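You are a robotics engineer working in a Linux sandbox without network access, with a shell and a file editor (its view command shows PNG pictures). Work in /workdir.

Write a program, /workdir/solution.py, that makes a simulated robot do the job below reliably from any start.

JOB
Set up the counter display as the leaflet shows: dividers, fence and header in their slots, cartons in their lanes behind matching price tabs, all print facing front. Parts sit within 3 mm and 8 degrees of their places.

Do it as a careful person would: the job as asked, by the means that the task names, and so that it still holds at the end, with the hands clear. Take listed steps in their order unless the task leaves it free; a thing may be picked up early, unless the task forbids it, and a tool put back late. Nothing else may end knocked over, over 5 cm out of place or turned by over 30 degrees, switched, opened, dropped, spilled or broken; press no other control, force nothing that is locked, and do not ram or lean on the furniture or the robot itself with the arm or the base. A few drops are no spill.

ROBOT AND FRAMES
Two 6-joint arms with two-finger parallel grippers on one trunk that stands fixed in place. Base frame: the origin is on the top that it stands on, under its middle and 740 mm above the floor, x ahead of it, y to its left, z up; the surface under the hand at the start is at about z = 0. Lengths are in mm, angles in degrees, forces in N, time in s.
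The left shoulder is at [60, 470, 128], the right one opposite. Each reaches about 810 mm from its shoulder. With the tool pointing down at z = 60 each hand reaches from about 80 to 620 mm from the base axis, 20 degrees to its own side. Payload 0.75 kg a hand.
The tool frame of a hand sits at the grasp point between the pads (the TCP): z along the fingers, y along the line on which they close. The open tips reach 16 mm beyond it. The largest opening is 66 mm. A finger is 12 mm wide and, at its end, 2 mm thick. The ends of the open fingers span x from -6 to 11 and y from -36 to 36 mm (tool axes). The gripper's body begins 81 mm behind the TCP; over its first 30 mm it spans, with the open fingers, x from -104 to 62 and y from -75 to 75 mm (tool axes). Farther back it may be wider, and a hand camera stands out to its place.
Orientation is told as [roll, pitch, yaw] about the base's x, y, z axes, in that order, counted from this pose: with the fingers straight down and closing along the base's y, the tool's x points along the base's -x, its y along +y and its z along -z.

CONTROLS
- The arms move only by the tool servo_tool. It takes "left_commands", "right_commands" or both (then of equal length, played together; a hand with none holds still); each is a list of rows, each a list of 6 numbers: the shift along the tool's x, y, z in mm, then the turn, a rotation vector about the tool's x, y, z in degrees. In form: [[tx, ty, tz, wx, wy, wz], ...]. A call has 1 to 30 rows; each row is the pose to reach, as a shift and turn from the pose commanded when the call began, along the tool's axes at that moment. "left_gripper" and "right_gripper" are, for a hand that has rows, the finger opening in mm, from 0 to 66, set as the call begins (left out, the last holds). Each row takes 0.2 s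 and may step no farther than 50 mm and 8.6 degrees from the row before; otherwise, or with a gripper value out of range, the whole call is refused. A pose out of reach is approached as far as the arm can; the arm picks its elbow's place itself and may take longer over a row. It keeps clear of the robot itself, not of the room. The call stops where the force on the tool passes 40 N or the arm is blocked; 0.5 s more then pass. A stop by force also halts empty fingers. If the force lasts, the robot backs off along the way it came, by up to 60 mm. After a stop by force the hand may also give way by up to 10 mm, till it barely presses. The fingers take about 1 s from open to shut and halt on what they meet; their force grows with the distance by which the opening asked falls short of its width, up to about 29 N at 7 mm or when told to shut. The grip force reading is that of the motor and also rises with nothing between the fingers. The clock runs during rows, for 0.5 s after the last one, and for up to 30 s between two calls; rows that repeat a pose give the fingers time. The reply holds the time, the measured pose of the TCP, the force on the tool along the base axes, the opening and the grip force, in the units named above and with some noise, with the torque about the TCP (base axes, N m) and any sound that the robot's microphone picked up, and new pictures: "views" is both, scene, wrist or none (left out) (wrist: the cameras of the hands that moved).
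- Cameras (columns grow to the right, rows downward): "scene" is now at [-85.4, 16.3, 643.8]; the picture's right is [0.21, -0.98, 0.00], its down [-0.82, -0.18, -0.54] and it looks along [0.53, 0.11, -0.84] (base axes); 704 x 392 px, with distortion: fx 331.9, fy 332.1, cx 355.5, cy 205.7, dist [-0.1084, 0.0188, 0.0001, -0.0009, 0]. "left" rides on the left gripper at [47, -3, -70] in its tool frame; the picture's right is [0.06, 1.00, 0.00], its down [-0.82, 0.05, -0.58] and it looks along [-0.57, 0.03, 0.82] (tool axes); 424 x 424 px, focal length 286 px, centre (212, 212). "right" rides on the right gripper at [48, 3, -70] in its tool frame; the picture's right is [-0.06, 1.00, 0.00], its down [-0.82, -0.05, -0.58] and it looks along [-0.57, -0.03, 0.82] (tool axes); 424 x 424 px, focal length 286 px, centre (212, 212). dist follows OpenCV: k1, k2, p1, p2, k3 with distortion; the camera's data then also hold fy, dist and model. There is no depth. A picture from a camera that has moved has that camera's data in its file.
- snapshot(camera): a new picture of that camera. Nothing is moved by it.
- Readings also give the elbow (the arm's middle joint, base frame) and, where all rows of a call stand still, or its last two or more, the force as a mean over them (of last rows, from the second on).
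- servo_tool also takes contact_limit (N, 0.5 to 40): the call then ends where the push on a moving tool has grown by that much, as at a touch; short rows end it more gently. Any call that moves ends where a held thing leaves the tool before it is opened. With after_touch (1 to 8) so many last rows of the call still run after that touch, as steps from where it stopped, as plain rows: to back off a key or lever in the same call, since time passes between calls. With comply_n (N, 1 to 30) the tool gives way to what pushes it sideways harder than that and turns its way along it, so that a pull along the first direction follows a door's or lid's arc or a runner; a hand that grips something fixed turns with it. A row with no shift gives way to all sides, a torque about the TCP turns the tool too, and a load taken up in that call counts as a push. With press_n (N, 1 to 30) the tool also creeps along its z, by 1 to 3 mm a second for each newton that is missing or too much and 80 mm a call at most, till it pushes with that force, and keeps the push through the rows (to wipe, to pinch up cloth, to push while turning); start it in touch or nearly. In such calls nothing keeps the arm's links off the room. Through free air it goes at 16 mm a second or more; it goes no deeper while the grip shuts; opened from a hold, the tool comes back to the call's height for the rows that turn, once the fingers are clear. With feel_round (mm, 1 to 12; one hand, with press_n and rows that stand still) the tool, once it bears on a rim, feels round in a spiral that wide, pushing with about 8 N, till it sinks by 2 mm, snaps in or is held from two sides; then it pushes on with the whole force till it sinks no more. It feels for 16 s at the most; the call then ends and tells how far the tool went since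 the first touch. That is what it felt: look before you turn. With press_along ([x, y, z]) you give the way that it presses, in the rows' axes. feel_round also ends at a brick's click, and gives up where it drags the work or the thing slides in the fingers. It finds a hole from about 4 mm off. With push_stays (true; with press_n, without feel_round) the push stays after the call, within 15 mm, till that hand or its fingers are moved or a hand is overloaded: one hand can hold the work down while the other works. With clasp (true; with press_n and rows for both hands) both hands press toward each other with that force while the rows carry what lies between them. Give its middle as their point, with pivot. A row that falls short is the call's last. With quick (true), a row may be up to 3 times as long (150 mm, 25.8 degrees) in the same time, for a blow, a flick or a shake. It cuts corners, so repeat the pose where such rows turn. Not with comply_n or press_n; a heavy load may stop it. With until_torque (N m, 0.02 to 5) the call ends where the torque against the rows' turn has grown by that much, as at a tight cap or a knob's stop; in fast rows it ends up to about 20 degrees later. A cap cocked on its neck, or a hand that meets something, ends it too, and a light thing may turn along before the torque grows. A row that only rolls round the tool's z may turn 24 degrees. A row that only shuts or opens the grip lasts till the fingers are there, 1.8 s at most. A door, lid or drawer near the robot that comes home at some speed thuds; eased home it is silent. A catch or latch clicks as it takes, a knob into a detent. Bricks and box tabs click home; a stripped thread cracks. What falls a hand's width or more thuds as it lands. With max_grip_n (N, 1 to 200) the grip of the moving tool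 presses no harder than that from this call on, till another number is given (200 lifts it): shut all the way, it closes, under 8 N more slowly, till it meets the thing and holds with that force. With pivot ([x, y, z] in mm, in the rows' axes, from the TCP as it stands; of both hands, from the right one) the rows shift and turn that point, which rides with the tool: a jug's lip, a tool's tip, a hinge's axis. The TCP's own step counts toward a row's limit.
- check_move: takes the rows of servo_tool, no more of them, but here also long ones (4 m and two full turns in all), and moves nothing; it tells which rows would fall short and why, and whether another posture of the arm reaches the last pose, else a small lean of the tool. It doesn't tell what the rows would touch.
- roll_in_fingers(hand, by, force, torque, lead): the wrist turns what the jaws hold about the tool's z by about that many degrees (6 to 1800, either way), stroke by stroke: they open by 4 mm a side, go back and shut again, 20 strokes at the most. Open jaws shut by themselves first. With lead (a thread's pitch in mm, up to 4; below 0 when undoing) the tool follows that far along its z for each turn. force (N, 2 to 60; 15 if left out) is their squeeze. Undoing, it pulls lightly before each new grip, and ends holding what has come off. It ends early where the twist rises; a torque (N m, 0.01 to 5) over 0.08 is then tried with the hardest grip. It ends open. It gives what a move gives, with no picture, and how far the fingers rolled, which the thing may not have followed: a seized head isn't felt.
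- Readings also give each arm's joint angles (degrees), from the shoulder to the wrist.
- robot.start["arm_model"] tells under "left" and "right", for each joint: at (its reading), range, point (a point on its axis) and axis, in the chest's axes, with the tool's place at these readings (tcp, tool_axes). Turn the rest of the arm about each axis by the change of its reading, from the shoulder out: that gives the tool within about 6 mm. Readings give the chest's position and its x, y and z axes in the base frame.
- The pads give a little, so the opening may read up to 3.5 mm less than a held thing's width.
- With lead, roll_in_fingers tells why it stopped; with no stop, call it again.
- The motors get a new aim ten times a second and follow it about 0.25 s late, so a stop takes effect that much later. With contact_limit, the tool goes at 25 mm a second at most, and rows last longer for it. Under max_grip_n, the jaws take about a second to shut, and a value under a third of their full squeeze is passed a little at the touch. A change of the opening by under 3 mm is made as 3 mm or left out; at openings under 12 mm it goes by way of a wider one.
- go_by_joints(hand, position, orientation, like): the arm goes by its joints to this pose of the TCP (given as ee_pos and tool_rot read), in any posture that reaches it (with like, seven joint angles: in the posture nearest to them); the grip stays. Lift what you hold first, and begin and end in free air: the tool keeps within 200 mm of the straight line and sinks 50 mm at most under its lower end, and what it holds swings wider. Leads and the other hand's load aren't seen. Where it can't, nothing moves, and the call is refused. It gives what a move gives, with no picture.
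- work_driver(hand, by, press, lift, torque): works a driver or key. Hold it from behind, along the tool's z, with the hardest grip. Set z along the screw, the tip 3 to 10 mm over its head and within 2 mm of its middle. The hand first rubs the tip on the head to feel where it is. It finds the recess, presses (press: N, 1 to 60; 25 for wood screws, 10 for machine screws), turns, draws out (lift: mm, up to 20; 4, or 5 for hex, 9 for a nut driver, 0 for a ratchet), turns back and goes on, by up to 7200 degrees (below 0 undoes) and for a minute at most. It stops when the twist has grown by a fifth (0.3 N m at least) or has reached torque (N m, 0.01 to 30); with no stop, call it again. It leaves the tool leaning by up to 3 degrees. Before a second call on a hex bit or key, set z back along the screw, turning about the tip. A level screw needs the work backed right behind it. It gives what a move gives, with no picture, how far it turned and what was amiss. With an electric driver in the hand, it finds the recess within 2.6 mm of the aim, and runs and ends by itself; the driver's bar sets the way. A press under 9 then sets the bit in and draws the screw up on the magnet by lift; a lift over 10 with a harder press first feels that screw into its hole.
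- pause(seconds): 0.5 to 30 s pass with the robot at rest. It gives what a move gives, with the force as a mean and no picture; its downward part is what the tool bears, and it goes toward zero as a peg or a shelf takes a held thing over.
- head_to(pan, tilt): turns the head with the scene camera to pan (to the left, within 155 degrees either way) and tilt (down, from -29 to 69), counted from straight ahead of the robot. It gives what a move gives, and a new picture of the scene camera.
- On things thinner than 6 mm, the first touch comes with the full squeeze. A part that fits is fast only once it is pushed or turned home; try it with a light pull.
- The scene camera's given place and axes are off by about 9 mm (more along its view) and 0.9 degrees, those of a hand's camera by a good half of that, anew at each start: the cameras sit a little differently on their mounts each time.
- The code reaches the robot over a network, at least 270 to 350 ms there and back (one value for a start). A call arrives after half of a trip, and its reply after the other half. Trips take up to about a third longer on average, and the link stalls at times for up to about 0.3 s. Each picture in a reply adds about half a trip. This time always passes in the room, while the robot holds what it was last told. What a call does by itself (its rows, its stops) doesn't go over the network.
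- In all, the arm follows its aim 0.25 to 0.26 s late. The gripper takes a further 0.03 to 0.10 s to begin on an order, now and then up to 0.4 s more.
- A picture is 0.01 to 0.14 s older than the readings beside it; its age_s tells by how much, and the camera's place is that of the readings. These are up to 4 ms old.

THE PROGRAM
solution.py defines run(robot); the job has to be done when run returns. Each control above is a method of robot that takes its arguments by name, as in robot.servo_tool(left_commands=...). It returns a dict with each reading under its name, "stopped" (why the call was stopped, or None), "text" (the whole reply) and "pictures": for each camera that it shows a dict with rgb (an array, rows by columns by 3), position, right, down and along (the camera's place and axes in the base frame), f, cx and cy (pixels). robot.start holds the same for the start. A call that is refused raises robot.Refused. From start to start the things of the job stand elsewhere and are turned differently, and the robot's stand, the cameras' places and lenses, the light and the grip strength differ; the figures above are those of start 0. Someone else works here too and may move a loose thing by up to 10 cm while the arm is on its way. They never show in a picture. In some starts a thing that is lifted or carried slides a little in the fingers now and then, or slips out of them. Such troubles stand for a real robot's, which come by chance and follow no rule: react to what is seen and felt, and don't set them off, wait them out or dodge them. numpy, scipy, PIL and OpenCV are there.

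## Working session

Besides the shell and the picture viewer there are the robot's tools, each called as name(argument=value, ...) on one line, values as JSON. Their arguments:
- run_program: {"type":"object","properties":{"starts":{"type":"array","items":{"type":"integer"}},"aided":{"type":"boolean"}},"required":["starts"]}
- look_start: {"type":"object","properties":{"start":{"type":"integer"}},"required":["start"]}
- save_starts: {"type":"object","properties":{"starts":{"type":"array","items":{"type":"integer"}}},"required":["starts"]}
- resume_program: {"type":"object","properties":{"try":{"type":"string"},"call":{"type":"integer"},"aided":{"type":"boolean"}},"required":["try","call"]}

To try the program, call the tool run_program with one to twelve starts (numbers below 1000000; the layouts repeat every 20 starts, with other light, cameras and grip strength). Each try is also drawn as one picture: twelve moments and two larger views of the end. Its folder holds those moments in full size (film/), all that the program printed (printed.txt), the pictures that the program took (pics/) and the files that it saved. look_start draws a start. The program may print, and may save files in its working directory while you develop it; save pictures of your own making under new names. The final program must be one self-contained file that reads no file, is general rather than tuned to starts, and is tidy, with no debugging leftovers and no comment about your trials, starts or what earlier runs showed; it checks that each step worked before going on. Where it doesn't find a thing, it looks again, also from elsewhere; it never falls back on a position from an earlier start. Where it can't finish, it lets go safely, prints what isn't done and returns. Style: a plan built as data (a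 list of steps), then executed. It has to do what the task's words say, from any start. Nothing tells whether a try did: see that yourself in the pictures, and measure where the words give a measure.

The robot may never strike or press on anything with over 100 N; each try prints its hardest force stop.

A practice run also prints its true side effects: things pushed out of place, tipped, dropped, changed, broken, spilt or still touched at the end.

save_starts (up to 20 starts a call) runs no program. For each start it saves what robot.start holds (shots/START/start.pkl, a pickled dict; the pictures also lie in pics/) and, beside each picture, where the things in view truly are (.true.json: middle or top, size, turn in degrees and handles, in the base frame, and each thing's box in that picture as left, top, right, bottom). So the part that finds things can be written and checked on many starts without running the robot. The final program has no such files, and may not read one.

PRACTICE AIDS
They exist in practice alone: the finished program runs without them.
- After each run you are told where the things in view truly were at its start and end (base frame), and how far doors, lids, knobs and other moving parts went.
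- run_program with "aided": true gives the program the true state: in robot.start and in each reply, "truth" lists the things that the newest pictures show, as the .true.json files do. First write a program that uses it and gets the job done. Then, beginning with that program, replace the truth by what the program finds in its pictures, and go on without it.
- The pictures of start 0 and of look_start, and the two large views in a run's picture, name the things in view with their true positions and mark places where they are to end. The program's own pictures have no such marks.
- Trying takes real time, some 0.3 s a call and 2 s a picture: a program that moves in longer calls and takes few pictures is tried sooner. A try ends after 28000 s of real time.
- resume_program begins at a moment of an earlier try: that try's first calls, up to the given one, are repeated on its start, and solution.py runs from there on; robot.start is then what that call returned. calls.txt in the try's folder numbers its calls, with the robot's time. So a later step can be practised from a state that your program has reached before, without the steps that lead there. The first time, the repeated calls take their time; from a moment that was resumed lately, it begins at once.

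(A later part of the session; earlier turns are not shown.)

```bash
cd /workdir/dev && for s in 180 181 182 183 192 193; do echo == $s; ./tr 17.$s 120 | grep 'DROP\|INSPECTED\|SLID\|body inspect\|fallen \|PICKED.*True\|PLACED\|FORGET' | sed 's/^\[\([0-9]*\) [0-9]*s\]/\1/; s/moved.*at//; s/\[\[.*//; s/body inspect//; s/PLACED \([0-9]\).*/PLACED \1/; s/ tab//' | awk '/DROP/{printf "\n"} {printf "%s; ", $0}' | cut -c1-900; echo; done | cut -c1-700
```

```text
== 180

46 DROP divider [329.9 -105.8 99.2]; 68 #34  divider 0.1 53  [22.9 -72.3 20.0 -0.5 0.1 84.2]; 68 #35 fallen divider 0.8 6 [358.3 -126.8 14.7] ; 68 #36  divider 0.4 311  [63.7 -121.4 -0.6 89.1 64.9 -81.6]; 68 INSPECTED divider [357.7 -127.4 16.9] ; 98 PLACED 0; 130 PLACED 1; 160 PLACED 2; 173 PICKED divider right 35.3 True; 239 PLACED 3; 
254 DROP fence [217.4 -101.4 109.4]; 276 #135  fence 0.0 78  [-73.7 -68.1 19.8 0.8 2.1 0.1]; 276 #136 fallen fence 0.8 6 [182.0 -107.6 19.6] ; 276 #137  fence 0.6 801  [-113.4 -100.3 0.7 -35.1 75.9 29.2]; 276 INSPECTED fence [180.2 -106.1 18.3] ; 287 PICKED fence left 35.6 True; 291 FORGET fence [179.2 -94.1 26.9] survey; 299 #141  fence 0.1 87  [-148.6 -73.1 3.5 -4.2 -1.2 19.8]; 299 #142 fallen fence 0.9 3 [141. -73.1 11.1] ; 299 #143  fence 0.6 369  [-153.2 -66.8 -6.9 14.7 -101.3 18.0]; 299 INSPECTED fence [140.5 -72.5 10.6] ; 308 PICKED fence right 35.3 True; 350 PLACED 4; 
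367 DROP purple [197.8 105.0 89.0]; 388 #176  purple 0.2 44  [-84.6 78.1 16.9 -0.2 0.1 -0.3]; 388 #177 fallen purple 0.9 6 [203.2 157.2 19.8] ; 388 #178  purple 0.8 187  [-91.8 164.1 1.0 144.0 -2.0 100; 388 INSPECTED purple [202.6 158.2 18.6] ; 408 FORGET purple [202.6 158.2 18.6] survey; 424 #185  purple 0.1 25  [-109.2 162.4 9.8 5.5 -2.7 -9.4; 424 #186 fallen purple 0.9 6 [203.0 158.2 19.2] ; 424 #187  purple 0.7 233  [-92.2 164.2 2.0 -99.3 5.4 146.9]; 424 INSPECTED purple [202.1 158.3 19.6] ; 433 PICKED purple left 37.4 True; 475 PLACED 5; 
491 DROP teal [207.3 161.0 99.6]; 498 FORGET teal [208.3 137.4 28.0] survey; 514 #215  teal 0.1 26  [-107.2 167.6 6.9 0.1 -0.7 -0.5]; 514 #216 fallen teal 0.9 6 [199.6 160.5 20.7] ; 514 #217  teal 0.7 208  [-95.2 166.6 3.4 -0.2 122.2 0.3]; 514 INSPECTED teal [199.3 160.9 21.0] ; 516 FORGET teal [199.3 160.9 21.0] lose; 537 #220  teal 0.1 34  [-51.9 163.5 10.2 1.0 1.5 5.0]; 537 #221 fallen teal 0.9 6 [255.9 168.9 12.8] ; 537 #222  teal 0.9 188  [-38.7 174.5 -4.8 124.7 4.2 -124.7]; 537 INSPECTED teal [255.9 168.6 13.5] ; 546 PICKED teal left 37.4 True; 583 PLACED 6; 
599 DROP orange [221.2 217.9 107.3]; 606 FORGET orange [221.2 191.7 28.0] survey; 621 #249  orange 0.1 36  [-97.9 232.9 10.2 -0.6 -0.2 -0.; 621 #250 fallen orange 0.6 6 [211.3 219.1 17.5] ; 621 #251  orange 0.7 200  [-84.1 224.1 -0.6 -0.6 -75.2 -0; 621 INSPECTED orange [211.0 218.4 16.9] ; 629 SLID left [-8 -48 0]; 632 FORGET orange [203.0 170.4 16.9] survey; 647 #253  orange 0.1 30  [-97.5 233.6 10.1 0.4 -0.0 -0.5]; 647 #254 fallen orange 0.6 6 [211.6 219.0 17.4] ; 647 #255  orange 0.7 196  [-83.9 223.9 -0.6 142.6 -1.2 108.; 647 INSPECTED orange [211.2 218.2 16.9] ; 656 SLID left [8 -72 0]; 659 FORGET orange [219.2 146.2 16.9] survey; 674 #257  orange 0.1 33  [-96.8 231.7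 10.5 -0.0 -1.0 0.2

== 181
60 PLACED 0; 89 PLACED 1; 120 PLACED 2; 
134 DROP divider [387.8 -249.1 115.6]; 140 FORGET divider [376.3 -216.1 30.6] survey; 150 #86  divider 0.1 83  [36.9 -177.6 12.9 -6.0 -2.0 93.0]; 150 #87 fallen divider 0.9 5 [385.0 -237.6 23.3] ; 150 #88  divider 0.9 656  [36.9 -183.5 5.4 -44.8 -44.6 -81.8]; 150 INSPECTED divider [384.8 -237.5 23.0] ; 150 SETBACK no way to grip the fallen divider; 154 SETBACK no way to grip the fallen divider; 155 SETBACK no way to grip the fallen divider; 156 SETBACK no way to grip the fallen divider; 157 SETBACK no way to grip the fallen divider; 158 SETBACK no way to grip the fallen divider; 159 SETBACK no way to grip the fallen divider; 
170 DROP fence [279.7 -147.7 105.0]; 191 #99  fence 0.1 99  [-56.8 -65.9 20.1 -6.8 3.5 4.6]; 191 #100 fallen fence 0.8 6 [295.6 -173.4 38.9] ; 191 #101  fence 0.4 469  [-54.5 -112.0 22.9 21.2 -122.8 3.6]; 191 INSPECTED fence [293.4 -166.0 40.5] ; 201 PICKED fence right 35.3 True; 210 FORGET divider [384.8 -237.5 23.0] survey; 252 PLACED 4; 265 #133  divider 0.1 79  [38.7 -181.2 5.8 5.8 5.2 97.3]; 265 #134 fallen divider 0.9 5 [385.0 -239.0 22.6] ; 265 #135  divider 0.9 618  [37.2 -184.8 4.3 -46.3 -46.2 -81.2]; 265 INSPECTED divider [385.0 -239. 21.9] ; 
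280 DROP purple [251.9 46.8 91.4]; 286 FORGET divider [385.0 -239. 21.9] survey; 301 #141  purple 0.3 76  [-81.2 78.8 20.3 0.3 -0.0 0.2]; 301 #142 fallen purple 0.7 6 [241.7 59.0 18.6] ; 301 #143  purple 0.7 237  [-105.9 112.8 1.1 -54.9 -88.1 -36.6; 301 INSPECTED purple [242.3 58.9 18.7] ; 313 #144  divider 0.1 82  [38.5 -182.1 5.6 2.7 8.0 97.6]; 313 #145 fallen divider 0.9 5 [384.8 -238.5 22.3] ; 313 #146  divider 0.9 617  [37.4 -184.8 4.3 -46.2 46.4 80.9]; 313 INSPECTED divider [385.2 -239. 21.9] ; 322 PICKED purple left 37.3 True; 336 FORGET divider [385.2 -239. 21.9] survey; 355 PLACED 5; 368 #169  divider 0.1 86  [38.3 -181.0 5.8 6.2 5. 97.7]; 368 #170 fallen divider 0.9 5 [384.1 -238.8
382 DROP teal [262.2 95.6 97.2]; 388 FORGET divider [385.1 -238.7 22.1] survey; 388 FORGET teal [266.1 67.3 28.1] survey; 398 #177  divider 0.1 84  [38.8 -183.3 5.6 3.2 7.4 97.7]; 398 #178 fallen divider 0.9 5 [385.5 -239.9 22.3] ; 398 #179  divider 0.9 657  [37.0 -185.8 4.2 -47.5 47.2 80.6]; 398 INSPECTED divider [385.1 -239.9 21.8] ; 416 #180  teal 0.1 24  [-76.3 160.8 11.2 3.7 0.0 -0.8]; 416 #181 fallen teal 0.8 6 [274.5 95.1 12.3] ; 416 #182  teal 0.8 139  [-73.8 148.8 -4.7 1.6 90.0 -2.1]; 416 INSPECTED teal [274.5 94.8 13.5] ; 424 SLID left [-8 0 0]; 426 FORGET divider [385.1 -239.9 21.8] survey; 426 FORGET teal [266.5 94.8 13.5] survey; 436 #185  divider 0.1 61  [39.2 -183.1 6.7 2.0 6.
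688 DROP orange [280.1 105.9 94.6]; 694 FORGET divider [385.1 -240.1 21.7] survey; 694 FORGET teal [275.0 93.3 13.5] survey; 694 FORGET orange [271.7 78.5 28.1] survey; 704 #244  divider 0.1 80  [38.9 -183.3 5.6 4.3 5.9 97.2]; 704 #245 fallen divider 0.9 5 [385.3 -240.0 21.8] ; 704 #246  divider 0.9 636  [37.2 -186.0 4.1 -47.3 -47.5 -80.6]; 704 INSPECTED divider [385.3 -240.1 21.7] ; 722 #247  teal 0.1 30  [-88.1 156.3 8.4 1.8 0.7 1.6]; 722 #248 fallen teal 0.8 6 [274.7 93.0 12.7] ; 722 #249  teal 0.8 139  [-73.3 147.4 -4.9 126.1 -2.0 126.1; 722 INSPECTED teal [275.0 93.4 13.5] ; 736 #250  orange 0.1 33  [-111.7 179.0 9.0 0.4 -1.3 -0.0]; 736 #251 fallen orange 0.8 6 [253.8 138.0 20.0] ; 736 

== 182
62 PLACED 0; 
76 DROP divider [384.8 -222.1 87.7]; 82 FORGET divider [382.8 -199.1 30.0] survey; 92 #52  divider 0.1 87  [37.0 -181.5 6.1 3.1 7.2 97.6]; 92 #53 fallen divider 0.9 5 [383.5 -219.8 22.4] ; 92 #54  divider 0.9 677  [35.9 -183.8 4.9 91.1 -91.2 52.0]; 92 INSPECTED divider [384.0 -219.8 22.5] ; 119 PLACED 1; 150 PLACED 2; 153 FORGET divider [384.0 -219.8 22.5] survey; 163 #90  divider 0.1 83  [36.5 -181.3 6.1 4.9 5.5 97.4]; 163 #91 fallen divider 0.9 5 [383.9 -220.6 22.9] ; 163 #92  divider 0.9 687  [35.6 -184.2 4.9 -46.4 46.3 81.]; 163 INSPECTED divider [383.6 -220.2 22.5] ; 163 SETBACK no way to grip the fallen divider; 167 SETBACK no way to grip the fallen divider; 168 FORGET divider [383.6 -
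246 DROP fence [275.0 -198.3 104.8]; 252 FORGET fence [281.7 -165.1 30.6] survey; 252 FORGET divider [383.5 -220.4 22.9] survey; 267 #126  fence 0.1 104  [-78.1 -162.8 10.9 -0.7 9.1 -19.2]; 267 #127 fallen fence 0.9 6 [269.2 -197.5 29.9] ; 267 #128  fence 0.6 728  [-79.3 -162.0 12.3 15.0 89.8 -0.9]; 267 INSPECTED fence [268.7 -198.0 29.9] ; 279 #129  divider 0.1 90  [36.3 -180.8 6.5 6.2 4.9 97.7]; 279 #130 fallen divider 0.9 5 [383.7 -220.0 23.4] ; 279 #131  divider 0.9 682  [35.4 -184.3 5.1 -46.6 46.4 80.9]; 279 INSPECTED divider [383.5 -220.3 22.7] ; 286 PICKED fence right 35.3 True; 301 FORGET divider [383.5 -220.3 22.7] survey; 323 PLACED 4; 336 #161  divider 0.1 91  [36.7 -181.4 6.3 4.8
350 DROP purple [252.7 57.8 89.6]; 371 #168  purple 0.2 49  [-81.6 65.8 19.9 -0.1 -0.2 0.1]; 371 #169 fallen purple 0.9 6 [251.7 133.1 21.9] ; 371 #170  purple 0.7 161  [-97.3 169.9 4.7 3.6 120.5 -6.3]; 371 INSPECTED purple [250.6 133.9 22.3] ; 398 PICKED purple left 37.2 True; 436 PLACED 5; 439 FORGET divider [383.6 -220.5 22.8] survey; 449 #201  divider 0.1 88  [36.6 -182.3 5.2 3.9 7.1 97.9]; 449 #202 fallen divider 0.9 5 [384.5 -220.9 21.2] ; 449 #203  divider 0.9 645  [35.7 -185.3 4.0 -46.7 -46.6 -80.9]; 449 INSPECTED divider [383.6 -221.2 21.6] ; 
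463 DROP teal [259.7 107.5 97.5]; 469 FORGET divider [383.6 -221.2 21.6] survey; 469 FORGET teal [265.4 80.1 28.0] survey; 479 #209  divider 0.1 86  [37.0 -182.8 4.7 4.5 6.5 97.7]; 479 #210 fallen divider 0.9 5 [384.0 -221.8 21.8] ; 479 #211  divider 0.9 641  [35.8 -185.9 3.6 -47.5 -47.3 -80.; 479 INSPECTED divider [383.7 -221.8 21.2] ; 497 #212  teal 0.1 29  [-95.2 141.5 10.1 0.8 -7.1 3.8]; 497 #213 fallen teal 0.9 6 [244.6 106.6 19.8] ; 497 #214  teal 0.8 264  [-103.6 143.1 2.2 22.6 90.8 4.6]; 497 INSPECTED teal [244.3 107.2 19.8] ; 497 SETBACK no way to grip the fallen teal; 501 FORGET divider [383.7 -221.8 21.2] survey; 511 #217  divider 0.1 91  [36.8 -183.1 4.9 3.6 7.2 97.7]; 511 #218 f
708 DROP orange [280.0 156.5 99.9]; 714 FORGET divider [383.7 -221.9 22.9] survey; 714 FORGET orange [274.0 128.6 28.0] survey; 724 #294  divider 0.1 92  [36.9 -183.1 6.2 4.1 6.2 97.6]; 724 #295 fallen divider 0.9 5 [384.3 -222.2 23.4] ; 724 #296  divider 0.9 684  [35.7 -186.2 5.2 89.8 89.5 -52.9]; 724 INSPECTED divider [383.8 -222.1 22.8] ; 741 #297  orange 0.0 15  [-49.8 198.2 6.9 -0.0 1.4 -0.7]; 741 #298 fallen orange 0.6 6 [300.3 157.0 12.9] ; 741 #299  orange 0.6 204  [-47.9 193.0 -4.1 126.7 0.2 127.8; 741 INSPECTED orange [300.3 157.2 13.5] ; 748 SLID left [0 -24 0]; 750 FORGET divider [383.8 -222.1 22.8] survey; 750 FORGET orange [300.3 133.2 13.5] survey; 760 #302  divider 0.1 90  [3

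== 183
62 PLACED 0; 93 PLACED 1; 127 PLACED 2; 
143 DROP divider [395.1 -345.9 111.9]; 149 FORGET divider [399.9 -314.9 30.1] survey; 162 #86  divider 0.1 139  [31.4 -334.8 11.4 5.3 -10.0 85.6]; 162 #87 fallen divider 0.9 6 [392.6 -362.8 24.1] ; 162 #88  divider 0.8 759  [32.2 -321.1 5.7 -90.3 -86.3 -59.3]; 162 INSPECTED divider [392.5 -363.2 23.3] ; 170 FORGET divider [392.4 -363.1 22.5] survey; 183 #92  divider 0.2 246  [33.6 -309.7 15.6 7.7 -10.9 85.9]; 183 #93 fallen divider 0.9 6 [392.5 -362.9 23.3] ; 183 #94  divider 0.8 765  [32.3 -321.1 5.6 53.6 47.6 -81.6]; 183 INSPECTED divider [392.5 -363.2 23.2] ; 198 FORGET divider [392.8 -362.6 21.9] survey; 211 #100  divider 0.2 231  [33.1 -308.5 15.1 8.7 -10.9 86.7]; 211 #101 fallen divide
315 DROP fence [275.9 -190.6 110.3]; 321 FORGET fence [279.7 -162.9 31.2] survey; 336 #126  fence 0.6 637  [-82.0 -148.4 16.2 1.5 12.8 7.8]; 336 INSPECTED fence [278.1 -190.4 33.8] ; 373 PLACED 4; 
390 DROP purple [275.3 6.0 84.0]; 396 FORGET peg carton [306.9 124.0 41.] survey; 411 #157  purple 0.0 8  [-85.6 22.7 14.6 0.3 0.7 0.6]; 411 #158 fallen purple 0.9 6 [221.8 8.6 13.5] ; 411 #159  purple 0.7 212  [-138.4 50.9 -4.7 -124.7 -3.5 -; 411 INSPECTED purple [221.8 8.9 13.5] ; 428 #160 fallen peg carton 0.8 6 [314.8 114.1 41.7] ; 428 INSPECTED peg carton [314.8 114.1 41.] ; 437 PICKED purple left 37.4 True; 473 PLACED 5; 
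488 DROP teal [278.1 136.4 116.3]; 495 FORGET divider [392.2 -359.9 21.7] survey; 495 FORGET teal [277.9 112.1 28.2] survey; 508 #188  divider 0.1 103  [31.7 -322.3 15.5 -5.1 -4.9 84.9]; 508 #189 fallen divider 0.9 6 [393.8 -358.1 19.6] ; 508 #190  divider 0.8 709  [32.5 -316.4 1.8 50.5 -51.0 79.0]; 508 INSPECTED divider [393.0 -358.2 19.4] ; 525 #191  teal 0.1 24  [-114.8 206.9 3.2 1.4 -1.3 -2.0]; 525 #192 fallen teal 0.9 6 [247.8 169.6 14.1] ; 525 #193  teal 0.7 239  [-112.8 211.8 -3.7 -45.4 81.5 45.7]; 525 INSPECTED teal [247.4 169.9 13.5] ; 532 PICKED teal left 37.4 True; 556 FORGET divider [393.0 -358.2 19.4] survey; 599 FORGET teal [237.1 0.0 199.4] survey; 612 #212  divider 0.1 104  [
642 DROP orange [289.8 116.9 91.5]; 648 FORGET divider [393.1 -357.8 19.3] survey; 648 FORGET orange [284.6 89.7 28.1] survey; 661 #223  divider 0.1 113  [31.2 -321.1 14.7 -4.6 -5.1 85.5]; 661 #224 fallen divider 0.9 6 [392.9 -357.0 19.5] ; 661 #225  divider 0.8 707  [32.6 -315.9 1.7 50.7 -50.7 79.2]; 661 INSPECTED divider [393.1 -357.7 19.3] ; 679 #226  orange 0.1 41  [-113.1 168.7 10.3 1.6 -3.7 -1.4]; 679 #227 fallen orange 0.7 6 [261.4 121.2 22.9] ; 679 #228  orange 0.6 172  [-98.8 161.6 5.0 127.5 0.6 -126.7; 679 INSPECTED orange [261.4 119.7 22.6] ; 687 PICKED orange left 37.4 True; 705 FORGET divider [393.1 -357.7 19.3] survey; 743 #250  divider 0.1 102  [32.9 -321.8 16.3 -5.6 -3.2 84.0

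== 192
33 FORGET header [483.1 -362.6 82.] survey; 46 #32  header 0.7 1043  [149.4 -284.4 63.4 0.0 0.9 0.0]; 46 INSPECTED header [485.4 -362.4 82.] ; 
59 DROP divider [369.9 -83.3 86.7]; 65 FORGET header [485.4 -362.4 82.] survey; 80 #37  divider 0.2 127  [23.1 19.4 15.2 5.9 1.5 89.7]; 80 #38 fallen divider 0.8 6 [358.8 -91.1 30.0] ; 80 #39  divider 0.9 386  [23.5 -13.4 10. -79.3 60.6 69.0]; 80 INSPECTED divider [359.5 -91.4 27.6] ; 94 #40  header 0.6 1031  [149.5 -284.5 63.6 0.0 1. 0.0]; 94 INSPECTED header [485.5 -362.5 82.] ; 103 PICKED divider right 35.4 True; 120 FORGET header [485.5 -362.5 82.] survey; 139 PLACED 0; 142 FORGET header [483.3 -362.4 82.] survey; 155 #62  header 0.6 1043  [149.4 -284.3 63.0 0.1 1.3 -0.0]; 155 INSPECTED header [485.4 -362.3 82.] ; 185 PLACED 1; 216 PLACED 2; 247 PLACED 3; 
260 DROP fence [276.3 -191.3 106.0]; 281 #117  fence 0.0 71  [-76.3 -72.1 15.6 0.5 -1.8 -0.1]; 281 #118 fallen fence 0.8 6 [279.2 -193.8 61.7] ; 281 #119  fence 0.5 613  [-56.2 -116.3 43.9 1.9 30.4 -175.7]; 281 INSPECTED fence [279.7 -194.1 61.5] ; 313 PLACED 4; 
329 DROP purple [245.6 46.4 93.3]; 335 FORGET header [485.4 -362.3 82.] survey; 350 #150  purple 0.0 11  [-79.4 108.6 12.3 -1.4 1.1 -2.3]; 350 #151 fallen purple 0.9 6 [262.4 95.6 13.6] ; 350 #152  purple 0.9 161  [-73.0 173.6 -4.8 -13.8 -89.1 -13.]; 350 INSPECTED purple [262.5 96.0 13.5] ; 365 #153  header 0.7 1075  [150.3 -285.5 61.6 0.1 2.1 0.0]; 365 INSPECTED header [486.3 -363.0 82.] ; 373 SLID left [0 8 0]; 375 FORGET purple [262.5 104.0 13.5] survey; 391 #155  purple 0.1 29  [-83.0 163.3 10.4 -1.2 0.1 1.4]; 391 #156 fallen purple 0.9 6 [262.5 95.2 13.2] ; 391 #157  purple 0.9 158  [-72.9 173.4 -5.0 -13.9 -88.9 -13; 391 INSPECTED purple [262.6 95.7 13.5] ; 398 SLID left [0 8 0]; 400 FO
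650 DROP teal [253.3 81.1 87.9]; 656 FORGET header [486.6 -363.1 82.] survey; 656 FORGET teal [250. 55.3 28.1] survey; 656 FORGET purple [262.8 97.6 13.5] survey; 669 #201  header 0.4 609  [147.6 -286.4 64.5 -1.6 1.1 -2.6]; 669 #202 fallen header 0.8 6 [486.4 -364.8 76.5] ; 669 #203  header 0.7 1163  [150.5 -285.3 61.3 0.1 2.5 0.0]; 669 INSPECTED header [486.5 -362.8 78.9] ; 686 #204  teal 0.0 16  [-108.0 157.9 9.2 0.9 0.1 -12.5]; 686 #205 fallen teal 0.9 6 [225.9 84.4 21.9] ; 686 #206  teal 0.7 253  [-109.3 162.2 4.0 24.6 86.3 -25.1]; 686 INSPECTED teal [226.2 84.5 21.6] ; 701 #207  purple 0.2 22  [-61.9 163.3 7.8 0.5 1.2 1.0]; 701 #208 fallen purple 0.8 6 [262.8 97.6 13.5] ; 701 #209  purp
807 DROP orange [252.9 173.5 99.8]; 813 FORGET header [486.9 -363.3 82.] survey; 813 FORGET purple [262.4 97.9 13.5] survey; 813 FORGET orange [261.1 146.7 28.0] survey; 826 #246  header 0.7 1140  [150.7 -285.7 62.7 -0.0 2.4 0.0]; 826 INSPECTED header [486.8 -363.1 82.] ; 844 #247  purple 0.1 30  [-85.5 180.5 10.1 -0.5 -0.5 2.0]; 844 #248 fallen purple 0.9 6 [262.7 97.7 13.9] ; 844 #249  purple 0.9 165  [-73.0 175.6 -4.8 13.1 89.0 -14.]; 844 INSPECTED purple [262.5 97.9 13.5] ; 858 #250  orange 0.1 18  [-87.9 247.3 3.6 -1.3 2.1 21.4]; 858 #251 fallen orange 0.4 6 [258.5 172.0 13.5] ; 858 #252  orange 0.7 111  [-77.5 249.3 -4.6 -8.4 89.8 8.0]; 858 INSPECTED orange [257.8 171.6 13.5] ; 878 FOR

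== 193
62 PLACED 0; 93 PLACED 1; 126 PLACED 2; 
140 DROP divider [383.6 -155.5 115.2]; 161 #85  divider 0.0 49  [29.7 -118.4 7.3 -10.3 -5.7 85.8]; 161 #86 fallen divider 0.9 6 [377.4 -171.9 25.9] ; 161 #87  divider 0.9 802  [23.0 -178.4 7.8 -43.6 56.0 74.4]; 161 INSPECTED divider [377.4 -172.0 25.4] ; 170 PICKED divider right 35.4 True; 214 PLACED 3; 
230 DROP fence [268.2 -205.2 98.4]; 237 FORGET fence [277.7 -182.8 30.2] survey; 252 #118  fence 0.1 163  [-87.2 -196.1 12.8 -0.8 0.7 -0.6]; 252 #119 fallen fence 0.9 6 [282.7 -204.4 13.6] ; 252 #120  fence 0.9 1028  [-71.4 -210.5 -3.8 -0.7 89.8 0.7]; 252 INSPECTED fence [282.7 -204.2 13.5] ; 259 PICKED fence right 35.4 True; 303 PLACED 4; 
318 DROP purple [263.4 73.4 92.8]; 339 #154  purple 0.1 11  [-79.5 40.9 15.9 0.3 0.6 18.4]; 339 #155 fallen purple 0.9 6 [281.8 71.0 54.7] ; 339 #156  purple 0.6 251  [-72.4 64.8 36.7 128.0 1.7 126.1]; 339 INSPECTED purple [281.8 71.2 54.3] ; 348 PICKED purple left 37.4 True; 384 PLACED 5; 
399 DROP teal [275.2 97.8 90.4]; 422 #181  teal 0.1 18  [-74.3 59.5 9.3 2.7 2.4 -1.5]; 422 #182 fallen teal 0.9 6 [304.2 116.9 18.8] ; 422 #183  teal 0.6 131  [-49.7 110.2 0.5 -30.6 91.1 9.4]; 422 INSPECTED teal [304.5 116.6 18.1] ; 429 SLID left [-24 16 0]; 431 FORGET teal [280.5 132.6 18.1] survey; 446 #185  teal 0.0 19  [-65.5 102.3 12.3 2.9 1.7 52.7]; 446 #186 fallen teal 0.8 6 [303.3 117.5 18.0] ; 446 #187  teal 0.6 130  [-50.8 111.1 0.1 -28.7 91.2 7.8]; 446 INSPECTED teal [303.3 117.5 17.7] ; 465 FORGET teal [303.3 117.5 17.7] survey; 480 #194  teal 0.1 17  [-62.7 96.9 7.5 1.4 -0.2 64.8]; 480 #195 fallen teal 0.9 6 [303.3 117.7 19.4] ; 480 #196  teal 0.6 174  [-51.0 111.5 1.0 -121.9 -3
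615 DROP orange [289.8 206.6 99.3]; 622 FORGET teal [303.3 119.5 18.3] survey; 622 FORGET orange [284.9 172.3 28.1] survey; 637 #221  teal 0.0 13  [-61.7 97.2 9.6 1.4 0.8 58.4]; 637 #222 fallen teal 0.9 6 [303.5 120.1 18.6] ; 637 #223  teal 0.6 175  [-50.9 113.3 0.6 7.6 -86.2 26.2]; 637 INSPECTED teal [303.3 119.7 18.2] ; 651 #224  orange 0.1 24  [-89.3 183.2 10.1 1.2 0.9 2.4]; 651 #225 fallen orange 0.7 6 [277.5 206.7 14.0] ; 651 #226  orange 0.7 211  [-76.4 200.7 -4.1 -0.0 90.0 -0.4]; 651 INSPECTED orange [277.7 207.1 13.5] ; 658 PICKED orange left 37.4 True; 679 FORGET teal [303.3 119.7 18.2] survey; 698 PLACED 7; 
```

```bash
cd /workdir/dev && ./tr 17.192 130 | awk -F'[[ ]' '$2>=366 && $2<=374' | grep -v 'cam '; ./tr 17.182 130 | awk -F'[[ ]' '$2>=560 && $2<=700' | grep -v 'cam \|tray_in\|divider\|settle\|glide\|feel' | cut -c1-125 | tail -32; echo; ./tr 17.183 130 | awk -F'[[ ]' '$2>=532 && $2<=600' | grep -v 'cam \|tray_in\|divider' | cut -c1-125 | head -24
```

```text
[370 938s] settle left [-0.5 0.4 -0.7 0.2 -0.0 0.3]
[371 941s] glide left [-0.2 0.4 4.8 -0.0 -0.3 0.1] F [-3.6 6.2 15.6]
[372 942s] glide left [-1.0 -4.5 5.0 -1.3 -0.6 -0.1] F [1.6 -5.3 2.7]
[373 945s] glide left [-0.1 0.3 -1.6 -0.3 -0.1 0.0] F [0.4 0.3 -2.6]
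[373 945s] SLID left [0 8 0]
[587 1644s] #251 body fit_thin teal tab 0.3 37 moved [1.0 -0.1 0.4 -0.2 2.0 -0.0] at [-102.2 -0.1 16.4 -0.2 2.0 -0.0]
[587 1644s] SETBACK the teal tab could not be made out in its place
[608 1714s] #253 body inspect teal tab 0.6 148 moved [0.4 -0.3 1.0 0.1 1.7 -0.2] at [-102.8 -0.3 17.0 0.1 1.7 -0.2]
[608 1714s] faces [[-1.0, 0.0, 0.0], [-0.0, -1.0, -0.0], [0.03, -0.0, 1.0]]
[608 1714s] INSPECTED teal tab [245.3 -36.1 33.6] [[-1.0, 0.0, 0.0], [-0.0, -1.0, 0.0], [0.0, 0.0, 1.0]]
[619 1748s] faces [[0.0, 0.48, -0.8], [-1.0, -0.0, -0.0], [-0.0, 0.87, 0.4]]
[619 1748s] LEG teal tab ('right', 'final', 31, 'yaw -90 tilt -0') cpu 138
[621 1757s] #257 body locate teal tab 0.1 9 moved [5.8 4.1 -0.0 0.0 0.4 -12.0] at [-108.7 -4.4 15.9 -0.6 0.0 167.6]
[621 1757s] SETBACK the teal tab is not where it was
[640 1818s] #260 body inspect teal tab 0.6 153 moved [-0.0 0.3 0.8 0.2 -1.9 0.0] at [-102.8 -0.7 16.8 3.0 0.4 179.7]
[640 1818s] faces [[-1.0, 0.0, 0.0], [-0.0, -1.0, 0.0], [0.03, 0.0, 1.0]]
[640 1818s] INSPECTED teal tab [245.3 -36.5 33.6] [[-1.0, 0.0, 0.0], [-0.0, -1.0, 0.0], [0.0, 0.0, 1.0]]
[651 1852s] faces [[-0.0, -0.48, 0.8], [1.0, 0.0, 0.0], [-0.0, 0.88, 0.4]]
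[651 1852s] LEG teal tab ('right', 'final', 31, 'yaw -90 tilt -0') cpu 145
[653 1860s] #264 body locate teal tab 0.6 31 moved [-0.0 -1.0 -0.0 0.0 -0.3 0.5] at [-102.7 0.3 15.9 -0.6 -0.0 -179.7]
[655 1863s] #265 body locate teal tab 0.5 43 moved [-0.5 0.3 -0.0 0.0 0. 0.4] at [-102.1 -0.0 15.8 -0.6 -0.1 -179.3]
[661 1875s] PICKED teal tab right 1.9 False
[667 1892s] #268 body fit_thin teal tab 0.5 35 moved [0.5 0.1 -0.8 0.0 -0.5 -0.0] at [-102.5 -1.5 36.3 -0.7 -0.2 -0.1]
[667 1892s] #269 body fit_thin teal tab 0.6 38 moved [0.5 0.1 -0.8 0.0 -0.5 -0.0] at [-102.5 -1.4 36.3 -0.7 -0.2 -0.1]
[672 1909s] #272 body fit_thin teal tab 0.4 21 moved [0.2 0. -0.0 0.0 1.2 -0.0] at [-103.4 -0.5 20.4 1.1 0.2 0.1]
[672 1909s] #273 body fit_thin teal tab 0.4 23 moved [0.3 0. -0.0 0.0 1.8 -0.0] at [-103.4 -0.2 20.4 1.7 0.2 0.1]
[675 1912s] #277 body fit_thin teal tab 0.4 22 moved [0.4 0.0 -0.8 0.0 1.0 -0.0] at [-103.5 0.3 16.7 1.3 0. 0.2]
[675 1912s] #278 body fit_thin teal tab 0.4 22 moved [0.4 0.0 -0.8 0.0 1.3 -0.0] at [-103.5 0.4 16.8 1.6 0.0 0.2]
[679 1917s] #282 body fit_thin teal tab 0.4 61 moved [-0.3 0.0 0.6 1. 0.1 0.0] at [-103.6 0.0 16.6 1. 0.1 0.0]
[679 1917s] #283 body fit_thin teal tab 0.4 60 moved [-0.3 0.1 0.6 1.3 0.3 -0.] at [-103.6 0.1 16.6 1.3 0.3 -0.]
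[679 1917s] PLACED 6 teal tab [-0.3 0.0 0.6 1. 0.1 0.0]
[693 1962s] faces [[-0.01, -0.48, 0.8], [1.0, -0.0, 0.0], [-0.0, 0.88, 0.4]]
[693 1962s] LEG orange tab ('left', 'final', 17, 'yaw -90 tilt -0') cpu 154
[697 1978s] #289 body locate orange tab 0.6 36 moved [5.5 4.7 -0.3 -0.2 -0.0 -1.1] at [-104.3 340.8 10.1 -0.2 -0.0 -1.1]
[697 1978s] print side 1.0
[697 1978s] LEG orange tab ('left', 'final', 17, 'yaw -90 tilt -0') cpu 154
[700 1987s] #290 body locate orange tab 0.9 42 moved [-0.2 -0.3 -0.0 0.0 -0.1 0.6] at [-104.6 340.4 10.0 -0.1 -0.2 -0.5]

[532 1461s] glide left [0.3 0.3 -1.2 0.0 -0.1 0.3] F [-0.1 -0.2 -3.4]
[532 1461s] PICKED teal tab left 37.4 True
[533 1466s] HELD OUT left 37.4
[535 1471s] #195 body locate teal tab 0.4 29 moved [1.2 -0.8 -2.6 1.2 -1.7 -3.1] at [-117.0 45.8 182.7 24.4 -30.9 64.9]
[535 1471s] faces [[0.32, 0.73, 0.6], [0.93, -0.37, -0.0], [0.19, 0.58, -0.8]]
[538 1490s] HELD OUT left 37.4
[538 1490s] LEG teal tab ('right', 'final', 30, 'yaw 90 tilt -0') cpu 93
[541 1501s] #196 body locate teal tab 0.9 30 moved [1.1 -0.4 -2.4 -1.1 -1.0 -2.5] at [-121.1 44.2 185.0 33.9 -24.5 102.9]
[543 1508s] #197 body locate teal tab 0.9 52 moved [1.0 -0.2 -0.4 -0.3 -0.6 -0.4] at [-121.1 45.4 185.2 34.3 -25.1 102.3]
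[549 1518s] settle right [-0.5 0.1 -0.1 -0.1 0.0 -0.1]
[550 1521s] SETBACK the fingers did not close on the teal tab
[557 1550s] HELD OUT left 37.1
[559 1555s] #200 body locate teal tab 0.3 13 moved [-5.6 0.0 -8.7 -0.0 -8.5 -3.1] at [-123.0 41.1 170.3 27.9 -37.1 62.5]
[559 1555s] SETBACK the teal tab is not where it was
[563 1573s] HELD OUT left 37.1
[565 1578s] #202 body locate teal tab 0.2 19 moved [-4.5 -0.5 -10.7 -0.4 -7.5 -0.6] at [-123.4 43.7 169.7 33.4 -34.2 83.6]
[565 1578s] SETBACK the teal tab is not where it was
[570 1601s] HELD OUT left 37.1
[572 1607s] #204 body locate teal tab 0.3 36 moved [-8.1 -0.8 -2.2 2.2 3.7 -3.7] at [-121.5 35.6 177.5 31.9 -18.6 103.4]
[572 1607s] SETBACK the teal tab is not where it was
[577 1631s] HELD OUT left 37.1
[579 1636s] #206 body locate teal tab 0.2 10 moved [-4.3 0.7 -11.2 0.7 -4.9 -0.3] at [-124.0 43.7 167.6 25.9 -34.8 65.7]
[579 1636s] SETBACK the teal tab is not where it was
[583 1654s] HELD OUT left 37.1
```

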